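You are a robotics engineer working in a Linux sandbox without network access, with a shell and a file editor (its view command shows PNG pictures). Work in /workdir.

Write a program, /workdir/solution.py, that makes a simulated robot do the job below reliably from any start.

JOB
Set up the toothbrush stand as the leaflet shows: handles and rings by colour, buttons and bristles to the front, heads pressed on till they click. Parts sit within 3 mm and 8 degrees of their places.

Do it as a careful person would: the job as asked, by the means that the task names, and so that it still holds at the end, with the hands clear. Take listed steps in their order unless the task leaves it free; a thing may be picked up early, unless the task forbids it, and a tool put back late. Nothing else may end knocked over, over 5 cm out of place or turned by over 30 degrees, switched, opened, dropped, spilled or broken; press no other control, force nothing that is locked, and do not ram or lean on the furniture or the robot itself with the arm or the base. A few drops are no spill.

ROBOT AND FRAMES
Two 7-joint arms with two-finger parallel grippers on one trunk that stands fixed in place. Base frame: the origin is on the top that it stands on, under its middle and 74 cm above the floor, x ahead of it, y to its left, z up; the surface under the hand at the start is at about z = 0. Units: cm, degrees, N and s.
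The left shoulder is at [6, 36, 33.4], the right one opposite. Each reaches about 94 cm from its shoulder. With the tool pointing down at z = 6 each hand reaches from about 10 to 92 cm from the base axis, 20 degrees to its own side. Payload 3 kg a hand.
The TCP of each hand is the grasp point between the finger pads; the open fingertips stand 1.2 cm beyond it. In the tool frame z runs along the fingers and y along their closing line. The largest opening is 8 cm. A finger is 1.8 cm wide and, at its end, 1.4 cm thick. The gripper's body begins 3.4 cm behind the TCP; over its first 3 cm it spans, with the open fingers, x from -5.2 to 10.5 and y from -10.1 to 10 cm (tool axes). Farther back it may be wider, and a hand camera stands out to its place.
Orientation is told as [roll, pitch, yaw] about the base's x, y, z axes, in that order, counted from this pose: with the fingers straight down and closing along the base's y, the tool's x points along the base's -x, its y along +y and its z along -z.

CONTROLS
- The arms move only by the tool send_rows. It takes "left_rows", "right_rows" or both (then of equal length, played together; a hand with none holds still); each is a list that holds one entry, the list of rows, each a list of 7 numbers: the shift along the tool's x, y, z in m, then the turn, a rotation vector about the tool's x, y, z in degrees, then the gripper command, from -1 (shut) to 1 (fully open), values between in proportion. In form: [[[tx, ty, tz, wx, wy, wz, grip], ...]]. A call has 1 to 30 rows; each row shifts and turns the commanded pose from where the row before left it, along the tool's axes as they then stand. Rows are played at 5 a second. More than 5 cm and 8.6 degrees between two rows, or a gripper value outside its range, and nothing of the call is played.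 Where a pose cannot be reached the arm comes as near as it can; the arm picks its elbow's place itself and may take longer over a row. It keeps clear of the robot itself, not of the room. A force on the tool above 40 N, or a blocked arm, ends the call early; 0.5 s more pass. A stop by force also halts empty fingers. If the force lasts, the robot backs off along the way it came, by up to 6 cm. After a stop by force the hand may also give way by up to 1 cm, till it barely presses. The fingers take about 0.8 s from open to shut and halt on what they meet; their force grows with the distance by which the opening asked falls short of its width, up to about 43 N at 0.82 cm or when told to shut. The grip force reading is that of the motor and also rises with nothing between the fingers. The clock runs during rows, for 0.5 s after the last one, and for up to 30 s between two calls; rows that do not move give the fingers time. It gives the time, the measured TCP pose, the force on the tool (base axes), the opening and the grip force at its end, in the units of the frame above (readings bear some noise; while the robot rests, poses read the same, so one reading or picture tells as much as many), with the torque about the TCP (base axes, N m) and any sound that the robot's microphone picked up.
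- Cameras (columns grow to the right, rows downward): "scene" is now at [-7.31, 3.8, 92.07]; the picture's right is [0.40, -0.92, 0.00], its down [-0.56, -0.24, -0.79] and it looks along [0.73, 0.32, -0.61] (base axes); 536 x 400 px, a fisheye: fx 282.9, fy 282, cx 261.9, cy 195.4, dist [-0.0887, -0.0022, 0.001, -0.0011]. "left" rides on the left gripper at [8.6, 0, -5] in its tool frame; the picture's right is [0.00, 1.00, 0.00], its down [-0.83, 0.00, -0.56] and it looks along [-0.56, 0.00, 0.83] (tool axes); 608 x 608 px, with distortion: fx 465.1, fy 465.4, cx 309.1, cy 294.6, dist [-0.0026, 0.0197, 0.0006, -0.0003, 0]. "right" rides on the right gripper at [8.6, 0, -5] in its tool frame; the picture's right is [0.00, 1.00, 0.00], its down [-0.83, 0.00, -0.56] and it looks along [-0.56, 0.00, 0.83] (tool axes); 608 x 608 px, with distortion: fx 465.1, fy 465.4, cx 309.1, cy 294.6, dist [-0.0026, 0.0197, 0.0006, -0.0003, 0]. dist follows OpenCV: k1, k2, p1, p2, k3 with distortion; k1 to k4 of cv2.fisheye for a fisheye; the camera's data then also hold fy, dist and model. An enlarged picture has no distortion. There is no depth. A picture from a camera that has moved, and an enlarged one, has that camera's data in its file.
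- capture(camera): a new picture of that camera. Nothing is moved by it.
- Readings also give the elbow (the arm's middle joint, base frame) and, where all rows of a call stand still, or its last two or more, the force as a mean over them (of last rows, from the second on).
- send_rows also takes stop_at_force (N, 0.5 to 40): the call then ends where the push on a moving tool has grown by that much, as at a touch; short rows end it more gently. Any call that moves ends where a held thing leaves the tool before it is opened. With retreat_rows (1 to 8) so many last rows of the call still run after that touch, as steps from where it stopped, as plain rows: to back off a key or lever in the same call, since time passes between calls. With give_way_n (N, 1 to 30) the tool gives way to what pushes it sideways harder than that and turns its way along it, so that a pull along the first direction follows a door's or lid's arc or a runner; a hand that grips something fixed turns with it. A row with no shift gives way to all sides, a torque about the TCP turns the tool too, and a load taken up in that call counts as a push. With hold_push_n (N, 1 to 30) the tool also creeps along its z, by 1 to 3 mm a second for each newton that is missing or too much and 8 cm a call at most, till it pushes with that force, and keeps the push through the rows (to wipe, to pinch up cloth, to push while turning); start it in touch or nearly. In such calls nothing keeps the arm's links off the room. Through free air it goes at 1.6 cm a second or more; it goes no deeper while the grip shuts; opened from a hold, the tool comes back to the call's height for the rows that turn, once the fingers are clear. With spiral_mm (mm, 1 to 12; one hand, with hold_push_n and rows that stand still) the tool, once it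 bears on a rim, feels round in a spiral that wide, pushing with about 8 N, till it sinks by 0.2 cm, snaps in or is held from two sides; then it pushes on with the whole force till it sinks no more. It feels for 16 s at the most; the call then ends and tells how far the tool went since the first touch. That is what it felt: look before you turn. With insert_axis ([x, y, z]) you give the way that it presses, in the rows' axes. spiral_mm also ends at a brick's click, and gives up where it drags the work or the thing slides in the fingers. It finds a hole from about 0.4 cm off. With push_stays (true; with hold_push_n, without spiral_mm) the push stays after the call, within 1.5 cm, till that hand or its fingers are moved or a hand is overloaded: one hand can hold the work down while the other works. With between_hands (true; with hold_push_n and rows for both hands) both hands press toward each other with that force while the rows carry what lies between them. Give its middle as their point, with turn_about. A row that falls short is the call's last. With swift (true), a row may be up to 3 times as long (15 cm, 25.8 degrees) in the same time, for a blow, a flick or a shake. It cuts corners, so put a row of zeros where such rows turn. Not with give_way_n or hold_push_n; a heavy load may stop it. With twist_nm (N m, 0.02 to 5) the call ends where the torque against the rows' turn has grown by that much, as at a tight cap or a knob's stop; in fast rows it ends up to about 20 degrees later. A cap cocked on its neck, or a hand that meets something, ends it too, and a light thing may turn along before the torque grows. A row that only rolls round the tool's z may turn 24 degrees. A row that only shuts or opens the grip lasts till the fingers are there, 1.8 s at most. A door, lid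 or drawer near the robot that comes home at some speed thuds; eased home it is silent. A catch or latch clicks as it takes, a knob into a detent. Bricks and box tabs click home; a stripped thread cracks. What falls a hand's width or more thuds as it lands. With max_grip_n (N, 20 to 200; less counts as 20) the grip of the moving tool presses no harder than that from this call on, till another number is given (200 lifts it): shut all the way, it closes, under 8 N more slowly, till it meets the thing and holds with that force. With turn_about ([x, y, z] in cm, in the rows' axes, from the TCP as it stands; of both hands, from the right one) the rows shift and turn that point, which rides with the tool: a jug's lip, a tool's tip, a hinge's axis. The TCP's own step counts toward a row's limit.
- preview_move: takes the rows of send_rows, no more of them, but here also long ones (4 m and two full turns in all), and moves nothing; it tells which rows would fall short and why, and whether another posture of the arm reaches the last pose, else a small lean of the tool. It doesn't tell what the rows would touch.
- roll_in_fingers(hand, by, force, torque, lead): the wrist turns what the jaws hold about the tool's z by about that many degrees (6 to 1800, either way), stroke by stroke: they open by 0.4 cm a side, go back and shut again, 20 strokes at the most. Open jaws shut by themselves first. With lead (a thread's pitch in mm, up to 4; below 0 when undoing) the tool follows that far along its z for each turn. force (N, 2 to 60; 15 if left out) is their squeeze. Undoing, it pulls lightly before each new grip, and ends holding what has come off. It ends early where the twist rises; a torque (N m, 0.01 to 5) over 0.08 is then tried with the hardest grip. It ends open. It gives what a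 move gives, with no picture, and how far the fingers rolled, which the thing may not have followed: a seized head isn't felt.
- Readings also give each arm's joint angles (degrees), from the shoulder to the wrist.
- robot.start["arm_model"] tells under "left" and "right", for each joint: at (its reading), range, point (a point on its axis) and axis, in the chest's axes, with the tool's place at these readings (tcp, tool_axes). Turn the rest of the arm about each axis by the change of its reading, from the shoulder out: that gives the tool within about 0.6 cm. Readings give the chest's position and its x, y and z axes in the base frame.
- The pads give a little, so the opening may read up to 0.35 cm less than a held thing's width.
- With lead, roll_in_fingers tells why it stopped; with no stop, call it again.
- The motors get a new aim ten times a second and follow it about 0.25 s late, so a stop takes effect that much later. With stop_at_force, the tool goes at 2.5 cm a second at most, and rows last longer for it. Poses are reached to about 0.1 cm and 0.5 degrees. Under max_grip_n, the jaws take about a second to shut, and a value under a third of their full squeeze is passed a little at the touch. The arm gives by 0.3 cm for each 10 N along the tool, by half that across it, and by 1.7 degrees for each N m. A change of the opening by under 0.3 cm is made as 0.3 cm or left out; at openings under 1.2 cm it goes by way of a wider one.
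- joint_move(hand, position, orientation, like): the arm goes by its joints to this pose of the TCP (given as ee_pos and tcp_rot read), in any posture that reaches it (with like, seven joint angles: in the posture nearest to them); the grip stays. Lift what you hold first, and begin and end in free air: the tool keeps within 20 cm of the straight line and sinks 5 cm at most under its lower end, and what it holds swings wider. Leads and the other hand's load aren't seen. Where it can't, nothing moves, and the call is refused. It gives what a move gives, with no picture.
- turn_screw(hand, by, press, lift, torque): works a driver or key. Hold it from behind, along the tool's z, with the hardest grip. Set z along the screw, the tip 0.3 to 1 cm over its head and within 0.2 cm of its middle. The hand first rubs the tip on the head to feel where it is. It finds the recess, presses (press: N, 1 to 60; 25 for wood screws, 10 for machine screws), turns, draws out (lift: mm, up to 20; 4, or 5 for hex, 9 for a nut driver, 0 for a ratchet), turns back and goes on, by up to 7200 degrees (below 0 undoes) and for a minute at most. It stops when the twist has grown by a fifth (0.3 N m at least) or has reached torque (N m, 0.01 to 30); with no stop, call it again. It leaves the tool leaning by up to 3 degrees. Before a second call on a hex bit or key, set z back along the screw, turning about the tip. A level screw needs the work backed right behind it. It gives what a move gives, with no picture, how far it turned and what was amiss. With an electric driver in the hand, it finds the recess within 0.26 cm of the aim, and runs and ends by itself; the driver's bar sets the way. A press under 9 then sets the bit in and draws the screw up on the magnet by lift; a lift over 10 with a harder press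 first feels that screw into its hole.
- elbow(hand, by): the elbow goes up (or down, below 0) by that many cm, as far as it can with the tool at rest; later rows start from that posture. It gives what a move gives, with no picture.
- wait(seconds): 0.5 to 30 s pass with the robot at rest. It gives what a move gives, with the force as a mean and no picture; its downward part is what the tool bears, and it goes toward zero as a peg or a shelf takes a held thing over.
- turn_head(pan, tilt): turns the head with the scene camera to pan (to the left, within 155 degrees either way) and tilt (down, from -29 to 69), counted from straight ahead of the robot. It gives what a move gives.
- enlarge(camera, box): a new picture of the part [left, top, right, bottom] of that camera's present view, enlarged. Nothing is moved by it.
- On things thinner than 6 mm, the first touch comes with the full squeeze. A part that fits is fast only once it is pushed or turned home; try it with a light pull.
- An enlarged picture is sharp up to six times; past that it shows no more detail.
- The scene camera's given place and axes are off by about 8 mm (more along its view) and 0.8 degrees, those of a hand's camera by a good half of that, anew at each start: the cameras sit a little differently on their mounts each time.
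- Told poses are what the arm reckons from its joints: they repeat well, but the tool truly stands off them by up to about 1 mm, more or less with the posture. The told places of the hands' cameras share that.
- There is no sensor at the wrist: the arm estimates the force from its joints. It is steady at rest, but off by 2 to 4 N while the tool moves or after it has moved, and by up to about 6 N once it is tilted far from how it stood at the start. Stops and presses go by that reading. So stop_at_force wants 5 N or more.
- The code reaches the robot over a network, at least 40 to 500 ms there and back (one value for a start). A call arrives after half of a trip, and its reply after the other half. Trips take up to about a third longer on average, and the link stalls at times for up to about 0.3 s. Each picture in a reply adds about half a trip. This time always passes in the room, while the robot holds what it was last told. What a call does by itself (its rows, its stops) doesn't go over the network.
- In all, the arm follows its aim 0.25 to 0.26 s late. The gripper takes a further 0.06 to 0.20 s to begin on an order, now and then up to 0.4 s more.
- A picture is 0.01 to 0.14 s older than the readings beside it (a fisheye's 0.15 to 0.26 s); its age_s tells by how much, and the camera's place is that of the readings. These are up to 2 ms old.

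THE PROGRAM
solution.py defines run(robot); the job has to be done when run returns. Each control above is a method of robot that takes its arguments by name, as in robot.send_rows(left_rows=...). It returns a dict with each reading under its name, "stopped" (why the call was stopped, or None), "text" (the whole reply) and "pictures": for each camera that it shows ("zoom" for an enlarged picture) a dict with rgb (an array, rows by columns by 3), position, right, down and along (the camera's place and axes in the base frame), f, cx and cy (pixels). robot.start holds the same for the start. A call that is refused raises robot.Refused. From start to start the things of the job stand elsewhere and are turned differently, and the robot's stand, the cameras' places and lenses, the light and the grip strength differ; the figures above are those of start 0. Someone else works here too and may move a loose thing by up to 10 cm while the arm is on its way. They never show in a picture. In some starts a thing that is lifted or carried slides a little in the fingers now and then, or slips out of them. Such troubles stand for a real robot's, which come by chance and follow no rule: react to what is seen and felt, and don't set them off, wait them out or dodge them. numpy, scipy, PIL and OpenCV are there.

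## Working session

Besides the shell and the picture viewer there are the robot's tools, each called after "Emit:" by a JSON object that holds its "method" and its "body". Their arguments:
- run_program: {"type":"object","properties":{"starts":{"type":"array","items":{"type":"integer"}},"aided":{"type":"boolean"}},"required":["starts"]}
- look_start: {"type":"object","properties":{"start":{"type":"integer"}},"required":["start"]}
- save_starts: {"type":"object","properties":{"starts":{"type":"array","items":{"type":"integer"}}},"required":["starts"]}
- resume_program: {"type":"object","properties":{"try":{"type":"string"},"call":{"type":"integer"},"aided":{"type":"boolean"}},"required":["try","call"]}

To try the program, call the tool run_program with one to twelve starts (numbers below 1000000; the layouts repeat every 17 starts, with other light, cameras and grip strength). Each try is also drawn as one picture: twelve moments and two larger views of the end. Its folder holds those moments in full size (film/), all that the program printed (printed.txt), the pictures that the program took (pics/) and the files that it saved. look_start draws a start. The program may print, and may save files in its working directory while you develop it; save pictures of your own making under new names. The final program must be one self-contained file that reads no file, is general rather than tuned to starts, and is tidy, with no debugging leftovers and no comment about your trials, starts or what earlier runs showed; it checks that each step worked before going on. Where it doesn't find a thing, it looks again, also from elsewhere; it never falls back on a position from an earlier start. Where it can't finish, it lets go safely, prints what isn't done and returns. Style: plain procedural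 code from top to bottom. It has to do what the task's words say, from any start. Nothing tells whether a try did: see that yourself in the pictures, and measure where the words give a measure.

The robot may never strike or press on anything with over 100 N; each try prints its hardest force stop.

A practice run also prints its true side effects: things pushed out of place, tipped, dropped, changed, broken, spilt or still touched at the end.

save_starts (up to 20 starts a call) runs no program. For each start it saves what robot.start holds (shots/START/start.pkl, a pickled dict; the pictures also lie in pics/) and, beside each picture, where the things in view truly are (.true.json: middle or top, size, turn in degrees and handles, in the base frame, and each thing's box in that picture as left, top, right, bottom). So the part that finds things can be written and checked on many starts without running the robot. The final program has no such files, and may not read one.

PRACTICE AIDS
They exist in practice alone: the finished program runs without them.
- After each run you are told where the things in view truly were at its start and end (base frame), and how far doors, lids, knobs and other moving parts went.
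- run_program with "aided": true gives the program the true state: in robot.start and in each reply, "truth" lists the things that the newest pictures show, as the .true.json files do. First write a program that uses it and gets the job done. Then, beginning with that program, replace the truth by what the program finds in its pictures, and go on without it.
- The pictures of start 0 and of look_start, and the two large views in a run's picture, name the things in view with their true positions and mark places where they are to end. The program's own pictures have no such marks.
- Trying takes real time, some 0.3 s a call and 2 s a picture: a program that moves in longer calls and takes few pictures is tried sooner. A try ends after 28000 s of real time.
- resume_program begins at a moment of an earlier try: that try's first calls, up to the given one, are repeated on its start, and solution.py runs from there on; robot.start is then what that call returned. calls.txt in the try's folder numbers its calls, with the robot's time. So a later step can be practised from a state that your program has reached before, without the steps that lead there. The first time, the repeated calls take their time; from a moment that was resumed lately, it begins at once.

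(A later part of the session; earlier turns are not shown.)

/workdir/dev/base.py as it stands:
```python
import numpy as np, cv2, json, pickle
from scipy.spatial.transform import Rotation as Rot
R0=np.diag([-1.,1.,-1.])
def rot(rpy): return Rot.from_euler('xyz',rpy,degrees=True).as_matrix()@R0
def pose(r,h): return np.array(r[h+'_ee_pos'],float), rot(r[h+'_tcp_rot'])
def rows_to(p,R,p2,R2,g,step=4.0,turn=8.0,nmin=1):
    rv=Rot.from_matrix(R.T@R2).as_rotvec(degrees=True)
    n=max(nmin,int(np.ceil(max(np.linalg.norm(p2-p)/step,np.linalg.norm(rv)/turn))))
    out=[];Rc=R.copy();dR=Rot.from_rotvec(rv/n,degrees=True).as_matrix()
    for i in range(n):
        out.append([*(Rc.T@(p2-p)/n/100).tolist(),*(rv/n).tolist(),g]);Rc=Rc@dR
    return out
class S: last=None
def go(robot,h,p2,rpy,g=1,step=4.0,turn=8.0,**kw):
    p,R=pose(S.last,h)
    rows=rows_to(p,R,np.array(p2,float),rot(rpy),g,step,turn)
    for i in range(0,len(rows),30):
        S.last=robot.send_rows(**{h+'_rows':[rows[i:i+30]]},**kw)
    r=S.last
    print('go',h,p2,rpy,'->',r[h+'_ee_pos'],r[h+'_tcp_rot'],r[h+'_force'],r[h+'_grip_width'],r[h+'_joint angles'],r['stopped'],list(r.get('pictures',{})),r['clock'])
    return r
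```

Emit:
{"method": "run_program", "body": {"starts": [0], "aided": true}}

```text
start 0: the program ran to its end; ended at 45 s after 35 calls; force stops 0; side effects: none; picture: runs/005_start0/film.png
truly, at the start (base frame, cm): toothbrush handle middle [41.6, -25.5, 8.4], turned 90.0 degrees; marker ring middle [60.1, -18.0, 1.3], turned 90.0 degrees; travel cover middle [52.6, 23.0, 5.9], turned 90.0 degrees; toothbrush handle middle [41.6, -18.5, 8.4], turned 90.0 degrees; marker ring middle [60.1, -31.0, 1.3], turned 90.0 degrees; travel cover middle [52.6, 29.8, 5.9], turned 90.0 degrees; toothbrush handle middle [41.6, -32.5, 8.4], turned 90.0 degrees; marker ring middle [60.1, -24.5, 1.3], turned 90.0 degrees; travel cover middle [52.6, 36.6, 5.9], turned 90.0 degrees; rinsing cup middle [41.6, 24.0, 5.2], turned 90.0 degrees; rinsing cup middle [41.6, 35.0, 5.2], turned 90.0 degrees; toothpaste pump middle [61.6, 35.0, 7.7], turned 90.0 degrees; sand timer middle [60.6, 17.0, 5.2], turned 90.0 degrees; dental pick pot middle [60.6, 8.0, 4.1], turned 90.0 degrees; floss case middle [60.6, -3.0, 3.2], turned 90.0 degrees; brush head middle [51.7, -31.0, 4.4], turned 90.0 degrees
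truly, at the end (base frame, cm): toothbrush handle middle [41.6, -25.5, 8.4], turned 90.0 degrees; marker ring middle [60.1, -18.0, 1.3], turned 90.0 degrees; travel cover middle [52.6, 23.0, 5.9], turned 90.0 degrees; toothbrush handle middle [41.6, -18.5, 8.4], turned 90.0 degrees; marker ring middle [60.1, -31.0, 1.3], turned 90.0 degrees; travel cover middle [52.6, 29.8, 5.9], turned 90.0 degrees; toothbrush handle middle [41.6, -32.5, 8.4], turned 90.0 degrees; marker ring middle [60.1, -24.5, 1.3], turned 90.0 degrees; travel cover middle [52.6, 36.6, 5.9], turned 90.0 degrees; rinsing cup middle [41.6, 24.0, 5.2], turned 90.0 degrees; rinsing cup middle [41.6, 35.0, 5.2], turned 90.0 degrees; toothpaste pump middle [61.6, 35.0, 7.7], turned 90.0 degrees; sand timer middle [60.6, 17.0, 5.2], turned 90.0 degrees; dental pick pot middle [60.6, 8.0, 4.1], turned 90.0 degrees; floss case middle [60.6, -3.0, 3.2], turned 90.0 degrees; brush head middle [51.7, -31.0, 4.4], turned 90.0 degrees
 40.03] [-0.1, 0.1, -90.1] [0.4, 1.2, -0.5] 7.99 [19.0, -4.8, 4.0, 113.9, 0.3, 70.9, -67.2] None [] 6.5
go left [46, 12, 36] [0, 0, -179] -> [45.99, 12.0, 35.96] [0.1, 0.3, -179.1] [1.3, 0.9, -0.6] 7.99 [28.6, -15.3, 2.2, 131.3, 0.6, 63.7, -148.6] None [] 9.6
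go left [42, 5, 29] [0, -30, -179] -> [41.95, 4.93, 28.98] [0.0, -30.3, -179.0] [0.0, -0.5, -0.7] 7.99 [31.1, 4.9, 2.9, 117.3, 16.7, 83.6, -150.7] None [] 11.3
go left [46, 5, 32] [0, 0, -179] -> [46.03, 5.03, 31.97] [-0.1, -0.2, -178.8] [-1.2, 1.6, -1.5] 7.99 [32.3, -6.1, 5.2, 127.6, 0.7, 58.7, -141.6] None [] 16.2
go left [58, 3, 20] [0, 0, -179] -> [58.09, 2.99, 20.07] [0.0, 0.1, -178.9] [-1.1, 0.3, -0.4] 7.99 [29.1, 20.3, 3.4, 111.4, -1.7, 48.2, -145.5] None [] 18.3
go left [58, 3, 30] [0, 0, -179] -> [57.93, 2.98, 29.99] [0.1, 0.3, -178.9] [0.5, -0.3, -2.0] 7.99 [28.3, 13.0, 4.5, 106.4, -1.3, 60.3, -145.5] None [] 19.9
go left [66, 29, 30] [0, 0, -179] -> [66.12, 28.8, 30.0] [-0.1, 0.1, -179.3] [-0.5, 0.3, -1.0] 7.99 [14.9, 11.6, -8.6, 108.5, 1.8, 60.0, -173.7] None [] 23.0
go left [66, 29, 20] [0, -15, -179] -> [65.93, 29.15, 19.99] [0.4, -15.1, -179.0] [-0.5, 0.1, 0.7] 7.99 [11.9, 26.1, -6.9, 100.1, 5.4, 69.0, -176.2] None [] 25.1
go left [72, 10, 14] [0, -25, -179] -> [72.0, 10.03, 13.97] [-0.4, -25.1, -178.8] [-0.6, 1.4, -0.8] 7.99 [19.3, 63.8, -0.7, 43.8, 8.7, 96.3, -160.8] None [] 28.2
go left [60, 35, 35] [0, 0, -179] -> [60.02, 34.9, 34.92] [0.0, -0.1, -178.9] [0.8, 0.7, -1.8] 7.99 [11.5, -1.9, -10.2, 118.2, -0.4, 63.8, -177.4] None [] 31.9
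go right [60, -25, 35] [0, 0, 90] -> [59.97, -24.93, 34.94] [0.0, 0.3, 90.0] [1.1, -1.7, 0.4] 7.99 [13.3, -0.1, -1.6, 116.0, -0.4, 64.2, -78.2] None [] 35.0
go right [60, -25, 35] [0, 0, 179] -> [60.03, -25.09, 34.95] [-0.1, 0.0, 179.2] [0.9, -2.3, -0.4] 7.99 [12.8, -0.1, -1.4, 116.1, 0.1, 64.1, -167.8] None [] 38.2
go right [62, -25, 20] [0, -20, 179] -> [62.02, -24.94, 20.05] [-0.1, -20.0, 179.0] [-1.1, -0.9, 0.6] 7.99 [10.6, 23.5, -0.7, 103.6, 4.3, 72.6, -171.1] None [] 39.8
go right [62, -25, 12] [0, -30, 179] -> [62.02, -24.95, 12.02] [-0.2, -30.1, 179.1] [0.6, -3.5, 0.4] 7.99 [10.6, 36.8, -1.4, 95.0, 6.3, 78.0, -172.8] None [] 41.4
go right [66, -25, 6] [0, -30, 179] -> [66.04, -25.02, 6.0] [0.0, -30.1, 179.0] [-0.2, -4.3, 1.1] 7.99 [9.4, 49.6, -0.8, 82.0, 5.6, 78.2, -172.9] None [] 42.9
go right [62, -25, 30] [0, 0, 179] -> [61.81, -25.04, 29.98] [-0.1, 0.5, 178.9] [-0.2, -1.1, -0.7] 7.99 [13.1, 5.1, -2.0, 117.2, 0.2, 57.1, -167.9] None [] 45.3
```

```bash
cd /workdir; ls runs/005_start0/pics/*.png; cat > dev/m180.py <<'E'
import sys
from PIL import Image
out,cols,scale=sys.argv[1],int(sys.argv[2]),float(sys.argv[3])
ims=[Image.open(f).convert('RGB').rotate(180) for f in sys.argv[4:]]
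ims=[i.resize((int(i.width*scale),int(i.height*scale)),Image.LANCZOS) for i in ims]
w=max(i.width for i in ims);h=max(i.height for i in ims)
rows=(len(ims)+cols-1)//cols
M=Image.new('RGB',(w*cols,h*rows))
for k,i in enumerate(ims): M.paste(i,((k%cols)*w,(k//cols)*h))
M.save(out)
E
python3 dev/m180.py view/a.png 3 0.95 runs/005_start0/pics/*zoom.png; python3 dev/m180.py view/b.png 3 1 $(ls runs/005_start0/pics/*left.png runs/005_start0/pics/*right.png | grep -v 000_ | tail -6)
```

```text
runs/005_start0/pics/000_left.png
runs/005_start0/pics/000_right.png
runs/005_start0/pics/000_scene.png
runs/005_start0/pics/007_left.png
runs/005_start0/pics/009_zoom.png
runs/005_start0/pics/010_zoom.png
runs/005_start0/pics/011_zoom.png
runs/005_start0/pics/012_zoom.png
runs/005_start0/pics/013_zoom.png
runs/005_start0/pics/014_zoom.png
runs/005_start0/pics/015_zoom.png
runs/005_start0/pics/016_zoom.png
runs/005_start0/pics/017_zoom.png
runs/005_start0/pics/019_left.png
runs/005_start0/pics/022_left.png
runs/005_start0/pics/027_left.png
runs/005_start0/pics/029_left.png
runs/005_start0/pics/036_right.png
runs/005_start0/pics/038_right.png
runs/005_start0/pics/040_right.png
```

View /workdir/view/a.png

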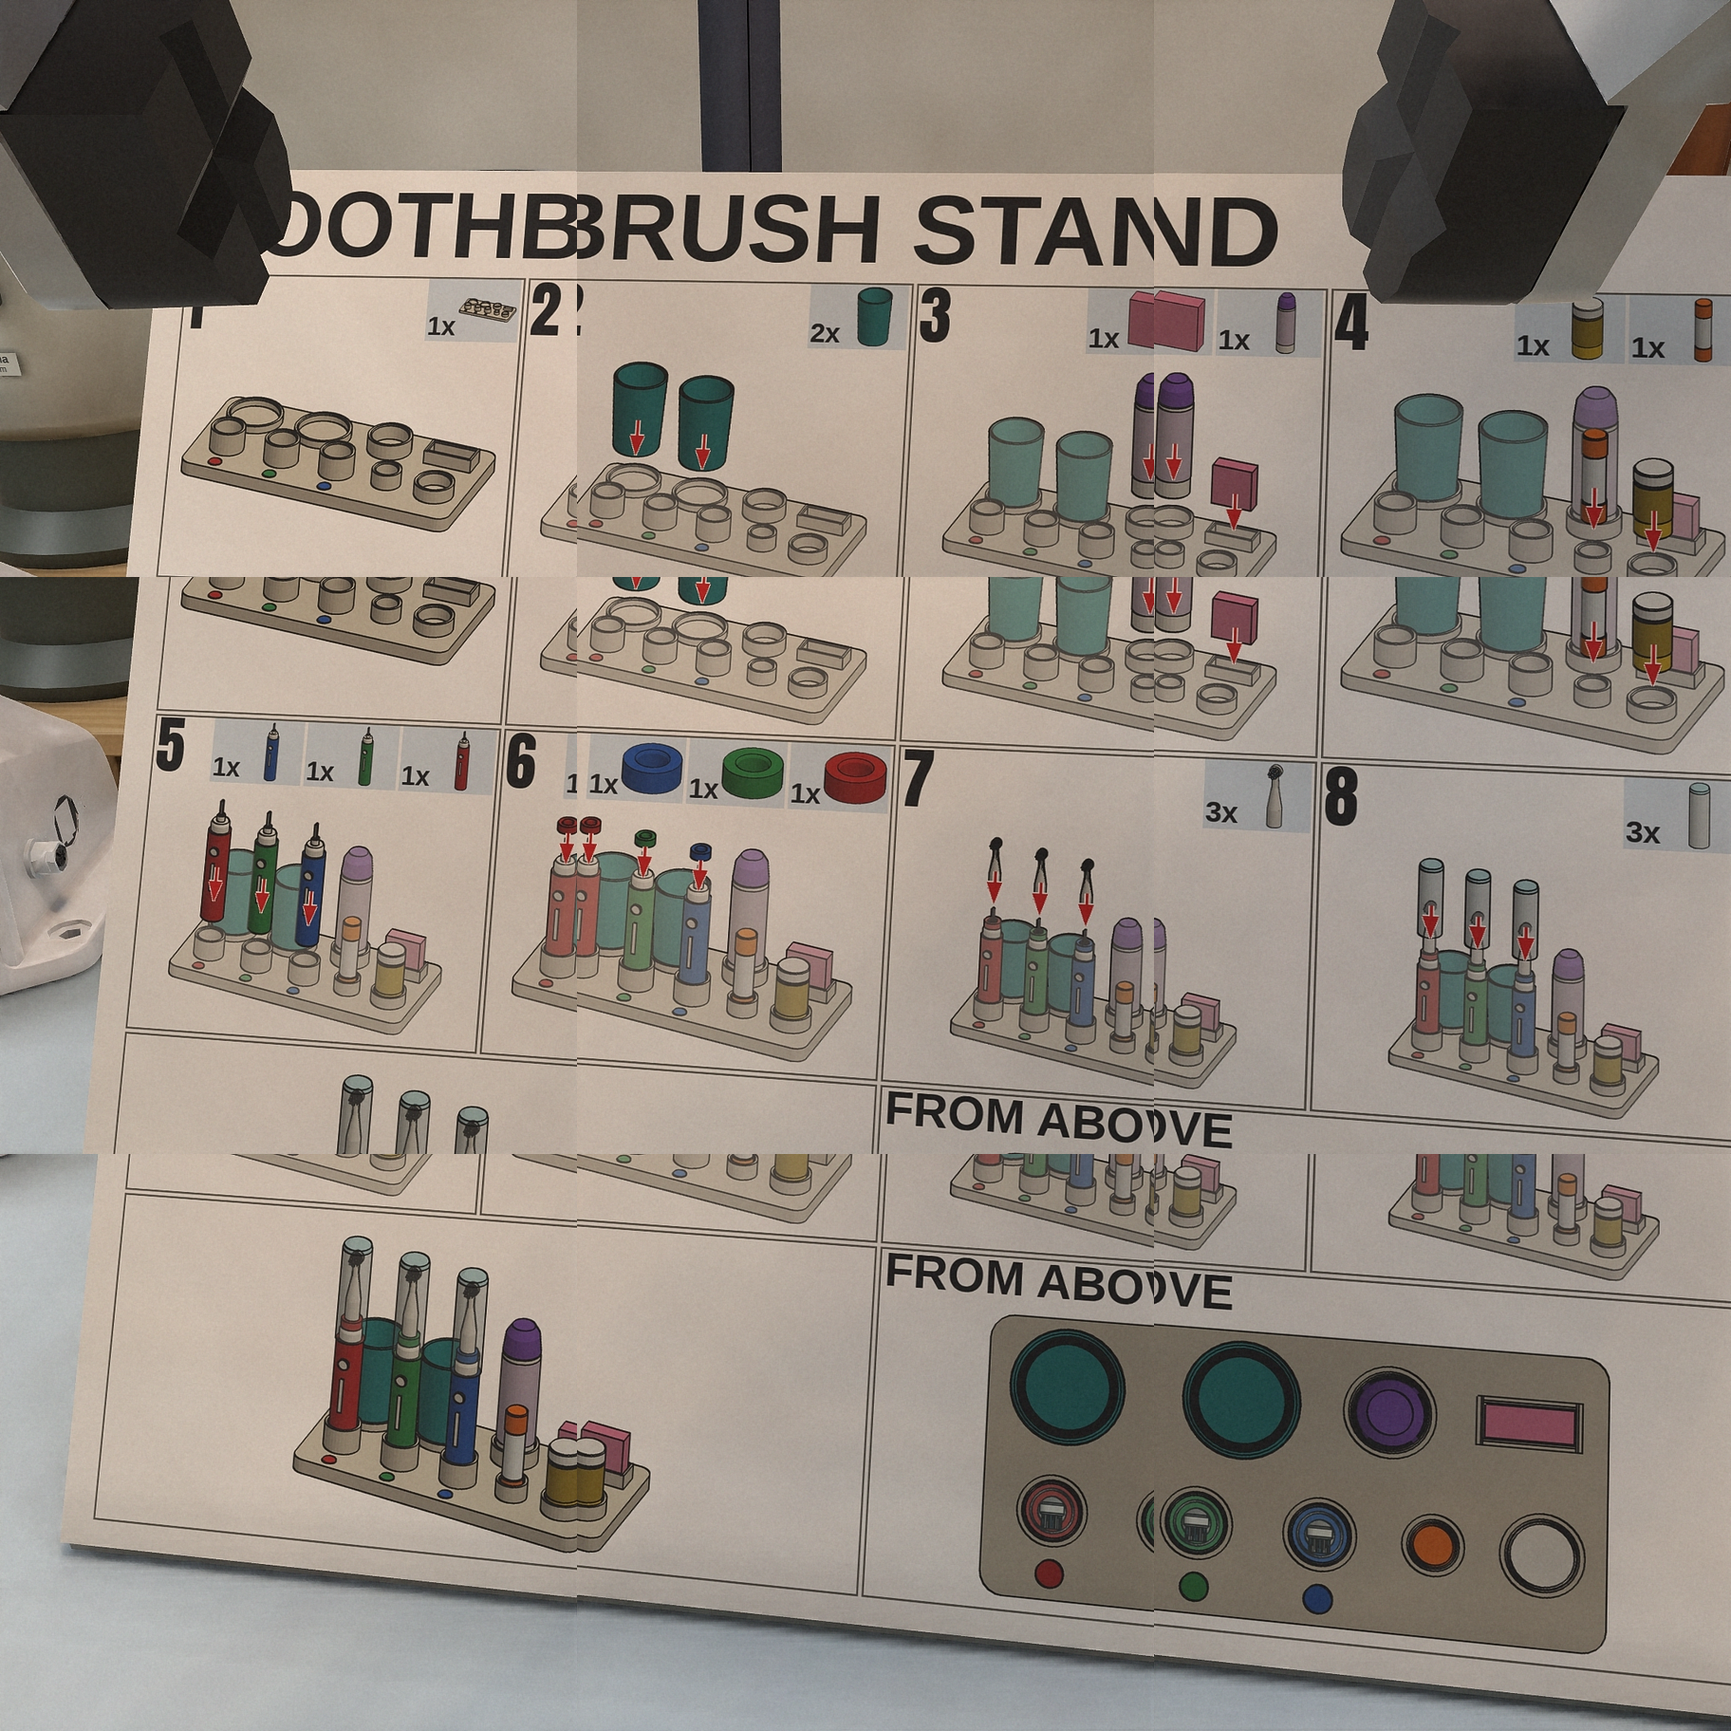

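View /workdir/view/b.png

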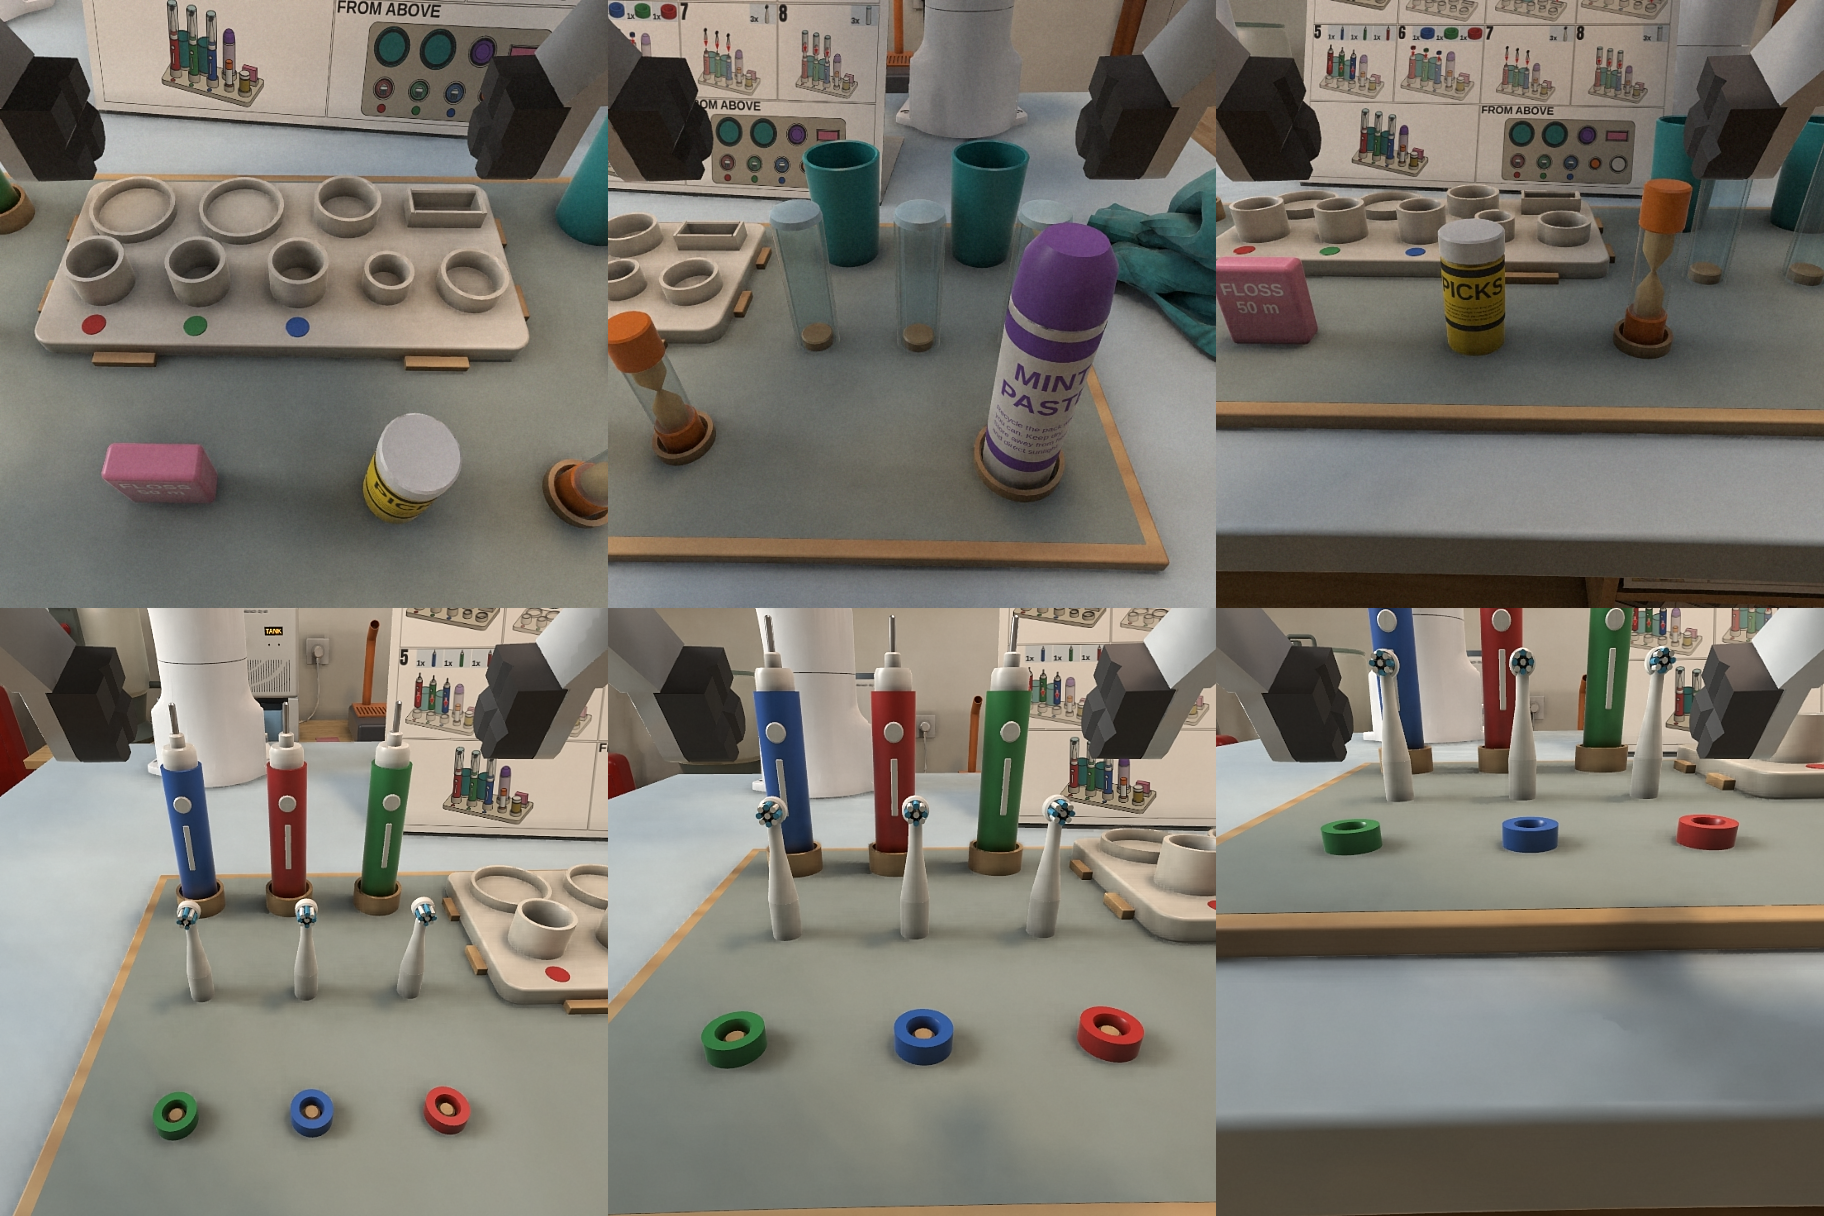

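```bash
cd /workdir; python3 - <<'E'
import json,pickle
seen=set()
for s in range(14,17):
    for c in ['scene','left','right']:
        for t in json.load(open(f'shots/{s}/pics/000_{c}.true.json'))['things']:
            if t['name'] not in seen:
                seen.add(t['name']); print(s,t)
import numpy as np
from scipy.spatial.transform import Rotation as Rot
R0=np.diag([-1.,1.,-1.])
for s in range(17):
    d=pickle.load(open(f'shots/{s}/start.pkl','rb'))
    for h in ['left','right']:
        p=d['pictures'][h];R=Rot.from_euler('xyz',d[h+'_tcp_rot'],degrees=True).as_matrix()@R0
        print(s,h,np.round(R.T@(p['position']-d[h+'_ee_pos']),2),np.round(R.T@p['along'],3),np.round(R.T@p['right'],3),p['f'],p['cx'],p['cy'],p['rgb'].shape,p['dist'],p['model'])
    p=d['pictures']['scene'];print('    ',p['f'],p['rgb'].shape,p['model'])
E
```

```text
14 {'name': 'toothbrush handle', 'centre': [18.5, -12.1, 8.4], 'size': [2.7, 2.7, 15.0], 'yaw': 45.0, 'tilt': 0, 'foot_top_z': [0.9, 15.9], 'box': [334, 246, 353, 264]}
14 {'name': 'travel cover', 'centre': [60.5, 14.4, 5.9], 'size': [2.9, 2.9, 10.0], 'yaw': 45.0, 'tilt': 0, 'foot_top_z': [0.9, 10.9], 'box': [303, 118, 314, 140]}
14 {'name': 'rinsing cup', 'centre': [53.5, 22.9, 5.2], 'size': [5.7, 5.6, 8.5], 'yaw': 45.0, 'tilt': 0, 'foot_top_z': [0.9, 9.4], 'box': [273, 123, 289, 147]}
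14 {'name': 'toothpaste pump', 'centre': [75.4, 16.5, 7.7], 'size': [3.6, 3.6, 13.6], 'yaw': 45.0, 'tilt': 0, 'foot_top_z': [0.9, 14.5], 'box': [307, 86, 322, 114]}
14 {'name': 'sand timer', 'centre': [61.9, 4.5, 5.2], 'size': [2.1, 2.1, 8.6], 'yaw': 45.0, 'tilt': 0, 'foot_top_z': [0.9, 9.5], 'box': [328, 127, 339, 145]}
14 {'name': 'dental pick pot', 'centre': [55.6, -1.9, 4.1], 'size': [3.2, 3.2, 6.4], 'yaw': 45.0, 'tilt': 0, 'foot_top_z': [0.9, 7.3], 'box': [338, 147, 350, 164]}
14 {'name': 'floss case', 'centre': [47.8, -9.6, 3.2], 'size': [4.2, 1.6, 4.6], 'yaw': 45.0, 'tilt': 0, 'foot_top_z': [0.9, 5.5], 'box': [352, 173, 363, 189]}
14 {'name': 'brush head', 'centre': [21.7, -23.1, 4.4], 'size': [1.4, 1.6, 6.9], 'yaw': 45.0, 'tilt': 0, 'foot_top_z': [0.9, 7.8], 'box': [367, 254, 380, 264]}
14 {'name': 'toothbrush leaflet', 'centre': [28.8, 31.4, 13.3], 'size': [42.0, 19.3, 26.5], 'yaw': 53.0, 'tilt': 0, 'foot_top_z': [0.0, 26.5], 'box': [178, 102, 286, 249]}
14 {'name': 'teal t-shirt', 'centre': [77.2, 41.1, 3.2], 'corners': [[65.6, 46.1, 0.8], [67.1, 37.3, 0.2], [89.3, 39.1, 0.4], [88.0, 44.6, 0.4]], 'top_z': 11.1, 'own_corners': [[82.5, 47.0, 0.1], [78.0, 41.3, 0.1], [66.8, 44.6, 0.1], [86.6, 39.5, 0.1]], 'lies_open': 0.21, 'neck': [69.7, 36.8, 0.5], 'box': [240, 73, 283, 110]}
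14 {'name': 'toothbrush stand', 'centre': [41.1, 4.2, 2.8], 'size': [29.0, 14.0, 3.8], 'yaw': 45.0, 'tilt': 0, 'foot_top_z': [0.9, 4.7], 'box': [283, 147, 350, 227]}
15 {'name': 'toothbrush board', 'centre': [45.0, 0.3, 1.3], 'size': [78.0, 30.0, 2.5], 'yaw': 45.0, 'tilt': 0, 'foot_top_z': [0.0, 2.5], 'box': [162, 154, 362, 314]}
0 left [ 8.63  0.   -5.1 ] [-0.562  0.     0.827] [0.001 1.    0.001] 465.1 309.1 294.6 (608, 608, 3) [-0.0026  0.0197  0.0006 -0.0003  0.    ] radial
0 right [ 8.61  0.08 -4.95] [-0.563 -0.001  0.827] [0.    1.    0.002] 465.1 309.1 294.6 (608, 608, 3) [-0.0026  0.0197  0.0006 -0.0003  0.    ] radial
     282.9 (400, 536, 3) fisheye
1 left [ 8.63 -0.   -5.12] [-0.561  0.     0.828] [0. 1. 0.] 465.1 309.1 294.6 (608, 608, 3) [-0.0026  0.0197  0.0006 -0.0003  0.    ] radial
1 right [ 8.68 -0.01 -4.94] [-0.562  0.     0.827] [0.001 1.    0.   ] 465.1 309.1 294.6 (608, 608, 3) [-0.0026  0.0197  0.0006 -0.0003  0.    ] radial
     282.9 (400, 536, 3) fisheye
2 left [ 8.64  0.   -5.08] [-0.563  0.001  0.826] [ 0.002  1.    -0.   ] 465.1 309.1 294.6 (608, 608, 3) [-0.0026  0.0197  0.0006 -0.0003  0.    ] radial
2 right [ 8.59  0.02 -4.99] [-0.564  0.     0.826] [0.001 1.    0.   ] 465.1 309.1 294.6 (608, 608, 3) [-0.0026  0.0197  0.0006 -0.0003  0.    ] radial
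     282.9 (400, 536, 3) fisheye
3 left [ 8.65  0.05 -5.12] [-0.562 -0.001  0.827] [-0.     1.     0.001] 465.1 309.1 294.6 (608, 608, 3) [-0.0026  0.0197  0.0006 -0.0003  0.    ] radial
3 right [ 8.58  0.03 -4.97] [-0.562 -0.001  0.827] [-0.001  1.     0.001] 465.1 309.1 294.6 (608, 608, 3) [-0.0026  0.0197  0.0006 -0.0003  0.    ] radial
     282.9 (400, 536, 3) fisheye
4 left [ 8.66  0.03 -5.1 ] [-0.563  0.001  0.827] [0.002 1.    0.   ] 465.1 309.1 294.6 (608, 608, 3) [-0.0026  0.0197  0.0006 -0.0003  0.    ] radial
4 right [ 8.65  0.09 -4.95] [-0.562 -0.     0.827] [0.001 1.    0.001] 465.1 309.1 294.6 (608, 608, 3) [-0.0026  0.0197  0.0006 -0.0003  0.    ] radial
     282.9 (400, 536, 3) fisheye
5 left [ 8.6   0.02 -5.09] [-0.563  0.     0.826] [-0.001  1.    -0.001] 465.1 309.1 294.6 (608, 608, 3) [-0.0026  0.0197  0.0006 -0.0003  0.    ] radial
5 right [ 8.59  0.02 -4.96] [-0.564  0.001  0.826] [-0.     1.    -0.001] 465.1 309.1 294.6 (608, 608, 3) [-0.0026  0.0197  0.0006 -0.0003  0.    ] radial
     282.9 (400, 536, 3) fisheye
6 left [ 8.59 -0.   -5.13] [-0.561 -0.001  0.828] [-0.001  1.     0.   ] 465.1 309.1 294.6 (608, 608, 3) [-0.0026  0.0197  0.0006 -0.0003  0.    ] radial
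6 right [ 8.59  0.03 -4.97] [-0.561 -0.002  0.828] [-0.002  1.     0.001] 465.1 309.1 294.6 (608, 608, 3) [-0.0026  0.0197  0.0006 -0.0003  0.    ] radial
     282.9 (400, 536, 3) fisheye
7 left [ 8.6   0.05 -5.1 ] [-0.562 -0.     0.827] [-0.001  1.    -0.   ] 465.1 309.1 294.6 (608, 608, 3) [-0.0026  0.0197  0.0006 -0.0003  0.    ] radial
7 right [ 8.6   0.04 -4.94] [-0.561  0.     0.828] [ 0.  1. -0.] 465.1 309.1 294.6 (608, 608, 3) [-0.0026  0.0197  0.0006 -0.0003  0.    ] radial
     282.9 (400, 536, 3) fisheye
8 left [ 8.63 -0.01 -5.1 ] [-0.562  0.001  0.828] [-0.     1.    -0.001] 465.1 309.1 294.6 (608, 608, 3) [-0.0026  0.0197  0.0006 -0.0003  0.    ] radial
8 right [ 8.66 -0.01 -4.96] [-0.561  0.001  0.828] [-0.     1.    -0.001] 465.1 309.1 294.6 (608, 608, 3) [-0.0026  0.0197  0.0006 -0.0003  0.    ] radial
     282.9 (400, 536, 3) fisheye
9 left [ 8.6   0.03 -5.1 ] [-0.563  0.     0.826] [ 0.  1. -0.] 465.1 309.1 294.6 (608, 608, 3) [-0.0026  0.0197  0.0006 -0.0003  0.    ] radial
9 right [ 8.57 -0.04 -4.99] [-0.562 -0.001  0.827] [-0.001  1.     0.   ] 465.1 309.1 294.6 (608, 608, 3) [-0.0026  0.0197  0.0006 -0.0003  0.    ] radial
     282.9 (400, 536, 3) fisheye
10 left [ 8.66 -0.01 -5.1 ] [-0.563  0.001  0.826] [ 0.001  1.    -0.001] 465.1 309.1 294.6 (608, 608, 3) [-0.0026  0.0197  0.0006 -0.0003  0.    ] radial
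10 right [ 8.67  0.02 -4.95] [-0.562  0.001  0.827] [ 0.001  1.    -0.001] 465.1 309.1 294.6 (608, 608, 3) [-0.0026  0.0197  0.0006 -0.0003  0.    ] radial
     282.9 (400, 536, 3) fisheye
11 left [ 8.59 -0.02 -5.12] [-0.563 -0.     0.827] [-0.001  1.    -0.   ] 465.1 309.1 294.6 (608, 608, 3) [-0.0026  0.0197  0.0006 -0.0003  0.    ] radial
11 right [ 8.62 -0.05 -4.96] [-0.562  0.     0.827] [-0.     1.    -0.001] 465.1 309.1 294.6 (608, 608, 3) [-0.0026  0.0197  0.0006 -0.0003  0.    ] radial
     282.9 (400, 536, 3) fisheye
12 left [ 8.6   0.04 -5.1 ] [-0.564  0.001  0.826] [ 0.     1.    -0.001] 465.1 309.1 294.6 (608, 608, 3) [-0.0026  0.0197  0.0006 -0.0003  0.    ] radial
12 right [ 8.57  0.03 -4.97] [-0.564  0.001  0.826] [ 0.     1.    -0.001] 465.1 309.1 294.6 (608, 608, 3) [-0.0026  0.0197  0.0006 -0.0003  0.    ] radial
     282.9 (400, 536, 3) fisheye
13 left [ 8.61  0.03 -5.09] [-0.563  0.     0.827] [0.001 1.    0.   ] 465.1 309.1 294.6 (608, 608, 3) [-0.0026  0.0197  0.0006 -0.0003  0.    ] radial
13 right [ 8.57  0.06 -4.94] [-0.562  0.     0.827] [0.001 1.    0.   ] 465.1 309.1 294.6 (608, 608, 3) [-0.0026  0.0197  0.0006 -0.0003  0.    ] radial
     282.9 (400, 536, 3) fisheye
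14 left [ 8.62  0.02 -5.12] [-0.562  0.001  0.827] [ 0.001  1.    -0.001] 465.1 309.1 294.6 (608, 608, 3) [-0.0026  0.0197  0.0006 -0.0003  0.    ] radial
14 right [ 8.61 -0.09 -4.97] [-0.562  0.001  0.827] [ 0.001  1.    -0.001] 465.1 309.1 294.6 (608, 608, 3) [-0.0026  0.0197  0.0006 -0.0003  0.    ] radial
     282.9 (400, 536, 3) fisheye
15 left [ 8.64 -0.01 -5.07] [-0.56   0.     0.828] [0.002 1.    0.001] 465.1 309.1 294.6 (608, 608, 3) [-0.0026  0.0197  0.0006 -0.0003  0.    ] radial
15 right [ 8.64 -0.04 -4.99] [-0.56   0.     0.829] [0.001 1.    0.   ] 465.1 309.1 294.6 (608, 608, 3) [-0.0026  0.0197  0.0006 -0.0003  0.    ] radial
     282.9 (400, 536, 3) fisheye
16 left [ 8.62  0.01 -5.1 ] [-0.563  0.     0.827] [ 0.  1. -0.] 465.1 309.1 294.6 (608, 608, 3) [-0.0026  0.0197  0.0006 -0.0003  0.    ] radial
16 right [ 8.6   0.04 -4.98] [-0.563  0.     0.827] [-0.001  1.    -0.001] 465.1 309.1 294.6 (608, 608, 3) [-0.0026  0.0197  0.0006 -0.0003  0.    ] radial
     282.9 (400, 536, 3) fisheye
```

```bash
cd /workdir; cat dev/base.py > solution.py; cat >> solution.py <<'E'
def run(robot):
    S.last=robot.start
    def cap(h,z=()):
        r=robot.capture(camera=h)
        for b in z: robot.enlarge(camera=h,box=b)
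    go(robot,'left',[55,10,30],[0,0,0])
    go(robot,'right',[55,-22,32],[0,0,90])
    go(robot,'right',[55,-17,32],[0,-50,90])
    cap('right')
    go(robot,'left',[55,5,30],[0,0,-90],g=0)
    cap('right',[[220,150,420,350]])
    go(robot,'left',[55,5,30],[0,0,-180],g=0.5)
    cap('right',[[220,150,420,350]])
    go(robot,'left',[55,40,35],[0,0,-90],g=1)
    go(robot,'right',[50,-22,32],[0,0,90])
    # calibration views of the stand
    for p,o in [([56,-8,24],[0,0,0]),([56,-3,18],[0,0,45]),([49,6,18],[0,0,90]),([49,0,26],[0,20,90]),([49,-2,16],[0,-20,90]),([44,0,20],[0,0,180]),([48,-4,12],[0,0,180]),([56,-4,12],[0,-30,180]),([48,6,14],[0,0,180]),([48,0,20],[20,0,180]),([48,-6,24],[-20,0,180])]:
        go(robot,'right',p,o); cap('right')
    go(robot,'right',[48,-25,28],[0,0,180]); cap('right')
    go(robot,'right',[38,-25,25],[0,0,180]); cap('right')
    go(robot,'right',[56,-25.5,18],[0,-45,180]); cap('right',[[230,230,390,390]])
    go(robot,'right',[62,-25.5,18],[0,-30,180])
    go(robot,'right',[59,-24.5,6],[0,-20,180]); cap('right',[[200,200,420,420]])
    go(robot,'right',[59,-24.5,5],[0,0,180]); cap('right',[[230,200,390,360]])
    go(robot,'right',[59,-24.5,25],[0,0,180])
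E
```

```text
(no output)
```

Emit:
{"method": "run_program", "body": {"starts": [0]}}

```text
start 0: the program ran to its end; ended at 60 s after 49 calls; force stops 0; side effects: none; picture: runs/006_start0/film.png
truly, at the start (base frame, cm): toothbrush handle middle [41.6, -25.5, 8.4], turned 90.0 degrees; marker ring middle [60.1, -18.0, 1.3], turned 90.0 degrees; travel cover middle [52.6, 23.0, 5.9], turned 90.0 degrees; toothbrush handle middle [41.6, -18.5, 8.4], turned 90.0 degrees; marker ring middle [60.1, -31.0, 1.3], turned 90.0 degrees; travel cover middle [52.6, 29.8, 5.9], turned 90.0 degrees; toothbrush handle middle [41.6, -32.5, 8.4], turned 90.0 degrees; marker ring middle [60.1, -24.5, 1.3], turned 90.0 degrees; travel cover middle [52.6, 36.6, 5.9], turned 90.0 degrees; rinsing cup middle [41.6, 24.0, 5.2], turned 90.0 degrees; rinsing cup middle [41.6, 35.0, 5.2], turned 90.0 degrees; toothpaste pump middle [61.6, 35.0, 7.7], turned 90.0 degrees; sand timer middle [60.6, 17.0, 5.2], turned 90.0 degrees; dental pick pot middle [60.6, 8.0, 4.1], turned 90.0 degrees; floss case middle [60.6, -3.0, 3.2], turned 90.0 degrees; brush head middle [51.7, -31.0, 4.4], turned 90.0 degrees
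truly, at the end (base frame, cm): toothbrush handle middle [41.6, -25.5, 8.4], turned 90.0 degrees; marker ring middle [60.1, -18.0, 1.3], turned 90.0 degrees; travel cover middle [52.6, 23.0, 5.9], turned 90.0 degrees; toothbrush handle middle [41.6, -18.5, 8.4], turned 90.0 degrees; marker ring middle [60.1, -31.0, 1.3], turned 90.0 degrees; travel cover middle [52.6, 29.8, 5.9], turned 90.0 degrees; toothbrush handle middle [41.6, -32.5, 8.4], turned 90.0 degrees; marker ring middle [60.1, -24.5, 1.3], turned 90.0 degrees; travel cover middle [52.6, 36.6, 5.9], turned 90.0 degrees; rinsing cup middle [41.6, 24.0, 5.2], turned 90.0 degrees; rinsing cup middle [41.6, 35.0, 5.2], turned 90.0 degrees; toothpaste pump middle [61.6, 35.0, 7.7], turned 90.0 degrees; sand timer middle [60.6, 17.0, 5.2], turned 90.0 degrees; dental pick pot middle [60.6, 8.0, 4.1], turned 90.0 degrees; floss case middle [60.6, -3.0, 3.2], turned 90.0 degrees; brush head middle [51.7, -31.0, 4.4], turned 90.0 degrees
.5, -0.6] 7.99 [16.9, 22.6, 28.7, 115.3, -15.2, 45.6, -35.5] None [] 28.9
go right [49, 0, 26] [0, 20, 90] -> [49.04, -0.03, 26.09] [-0.1, 19.5, 89.8] [1.0, -2.3, 1.0] 7.99 [19.6, 15.6, 26.6, 108.9, -21.3, 72.9, -34.4] None [] 30.6
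go right [49, -2, 16] [0, -20, 90] -> [49.01, -2.1, 15.91] [0.2, -19.6, 90.1] [-1.1, -0.5, 1.0] 7.99 [0.4, 15.2, 36.1, 135.0, 19.2, 22.6, -72.6] None [] 32.9
go right [44, 0, 20] [0, 0, 180] -> [44.02, 0.06, 20.02] [0.1, 0.1, 179.9] [2.3, -1.4, -1.7] 7.99 [0.3, 9.1, 43.3, 131.5, -9.5, 42.2, -129.6] None [] 36.3
go right [48, -4, 12] [0, 0, 180] -> [48.0, -3.99, 12.0] [0.0, 0.1, 179.9] [0.7, -1.5, -0.2] 7.99 [0.9, 20.8, 35.1, 131.2, -21.9, 33.4, -127.2] None [] 38.0
go right [56, -4, 12] [0, -30, 180] -> [55.93, -4.0, 12.0] [-0.3, -30.2, -179.7] [-1.0, -2.7, 0.7] 7.99 [-1.1, 45.0, 36.1, 92.8, -9.3, 75.6, -143.6] None [] 39.9
go right [48, 6, 14] [0, 0, 180] -> [48.06, 5.96, 14.03] [-0.1, 0.3, -180.0] [1.6, -2.5, 0.4] 7.99 [11.1, 27.8, 34.8, 117.1, -23.8, 41.8, -119.2] None [] 41.7
go right [48, 0, 20] [20, 0, 180] -> [48.03, 0.04, 19.92] [20.1, -0.3, -180.0] [0.2, -1.4, 1.4] 7.99 [14.2, 21.2, 33.0, 112.5, -26.9, 67.7, -118.9] None [] 43.4
go right [48, -6, 24] [-20, 0, 180] -> [48.01, -6.0, 24.05] [-20.1, 0.0, -180.0] [0.5, -2.0, -0.5] 7.99 [-4.3, -2.1, 37.1, 138.2, 31.4, 36.5, -171.5] None [] 45.7
go right [48, -25, 28] [0, 0, 180] -> [47.91, -24.97, 28.11] [0.3, 0.0, -179.8] [0.7, -0.1, -0.3] 7.99 [-14.7, -18.2, 29.0, 143.9, 10.7, 52.7, -173.7] None [] 47.7
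go right [38, -25, 25] [0, 0, 180] -> [38.0, -24.89, 24.96] [-0.2, 0.2, 179.6] [1.8, -1.5, -0.7] 7.99 [-6.8, -34.6, 27.8, 161.8, 20.1, 51.1, -175.8] None [] 49.4
go right [56, -25.5, 18] [0, -45, 180] -> [56.07, -25.49, 17.95] [0.5, -45.0, 180.0] [-2.6, -2.8, -0.2] 7.99 [-11.8, 35.0, 25.2, 95.4, -4.0, 96.8, -164.0] None [] 51.9
go right [62, -25.5, 18] [0, -30, 180] -> [62.0, -25.53, 17.99] [-0.2, -30.4, -180.0] [-2.6, -2.2, -0.5] 7.99 [-11.7, 34.3, 25.0, 93.9, -7.1, 84.6, -164.4] None [] 53.7
go right [59, -24.5, 6] [0, -20, 180] -> [58.94, -24.47, 5.96] [0.1, -19.8, 179.9] [0.2, -3.2, 1.0] 7.99 [-11.3, 35.9, 23.4, 112.1, -12.3, 54.9, -160.5] None [] 55.4
go right [59, -24.5, 5] [0, 0, 180] -> [59.11, -24.51, 5.0] [-0.2, 0.0, 179.8] [0.4, -0.9, 1.7] 7.99 [-9.1, 30.2, 19.2, 126.7, -21.6, 26.1, -152.6] None [] 57.4
go right [59, -24.5, 25] [0, 0, 180] -> [58.86, -24.47, 25.01] [0.2, 0.3, -179.7] [0.4, -0.7, 0.3] 7.99 [-17.4, 5.0, 30.1, 126.1, -3.7, 49.4, -165.3] None [] 60.0
```

```bash
cd /workdir; ls runs/006_start0/pics/*.png | xargs -n1 basename | tr '\n' ' '; F=($(ls runs/006_start0/pics/*.png | grep -v 000_)); python3 dev/m180.py view/a.png 3 1 ${F[@]:0:5} ${F[@]:19:1};  python3 dev/m180.py view/b.png 3 0.9 ${F[@]:17:7}
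```

```text
000_left.png 000_right.png 000_scene.png 005_right.png 007_right.png 008_zoom.png 011_right.png 012_zoom.png 017_right.png 020_right.png 022_right.png 024_right.png 027_right.png 029_right.png 032_right.png 034_right.png 036_right.png 039_right.png 041_right.png 043_right.png 046_right.png 048_right.png 049_zoom.png 053_right.png 054_zoom.png 056_right.png 057_zoom.png 
```

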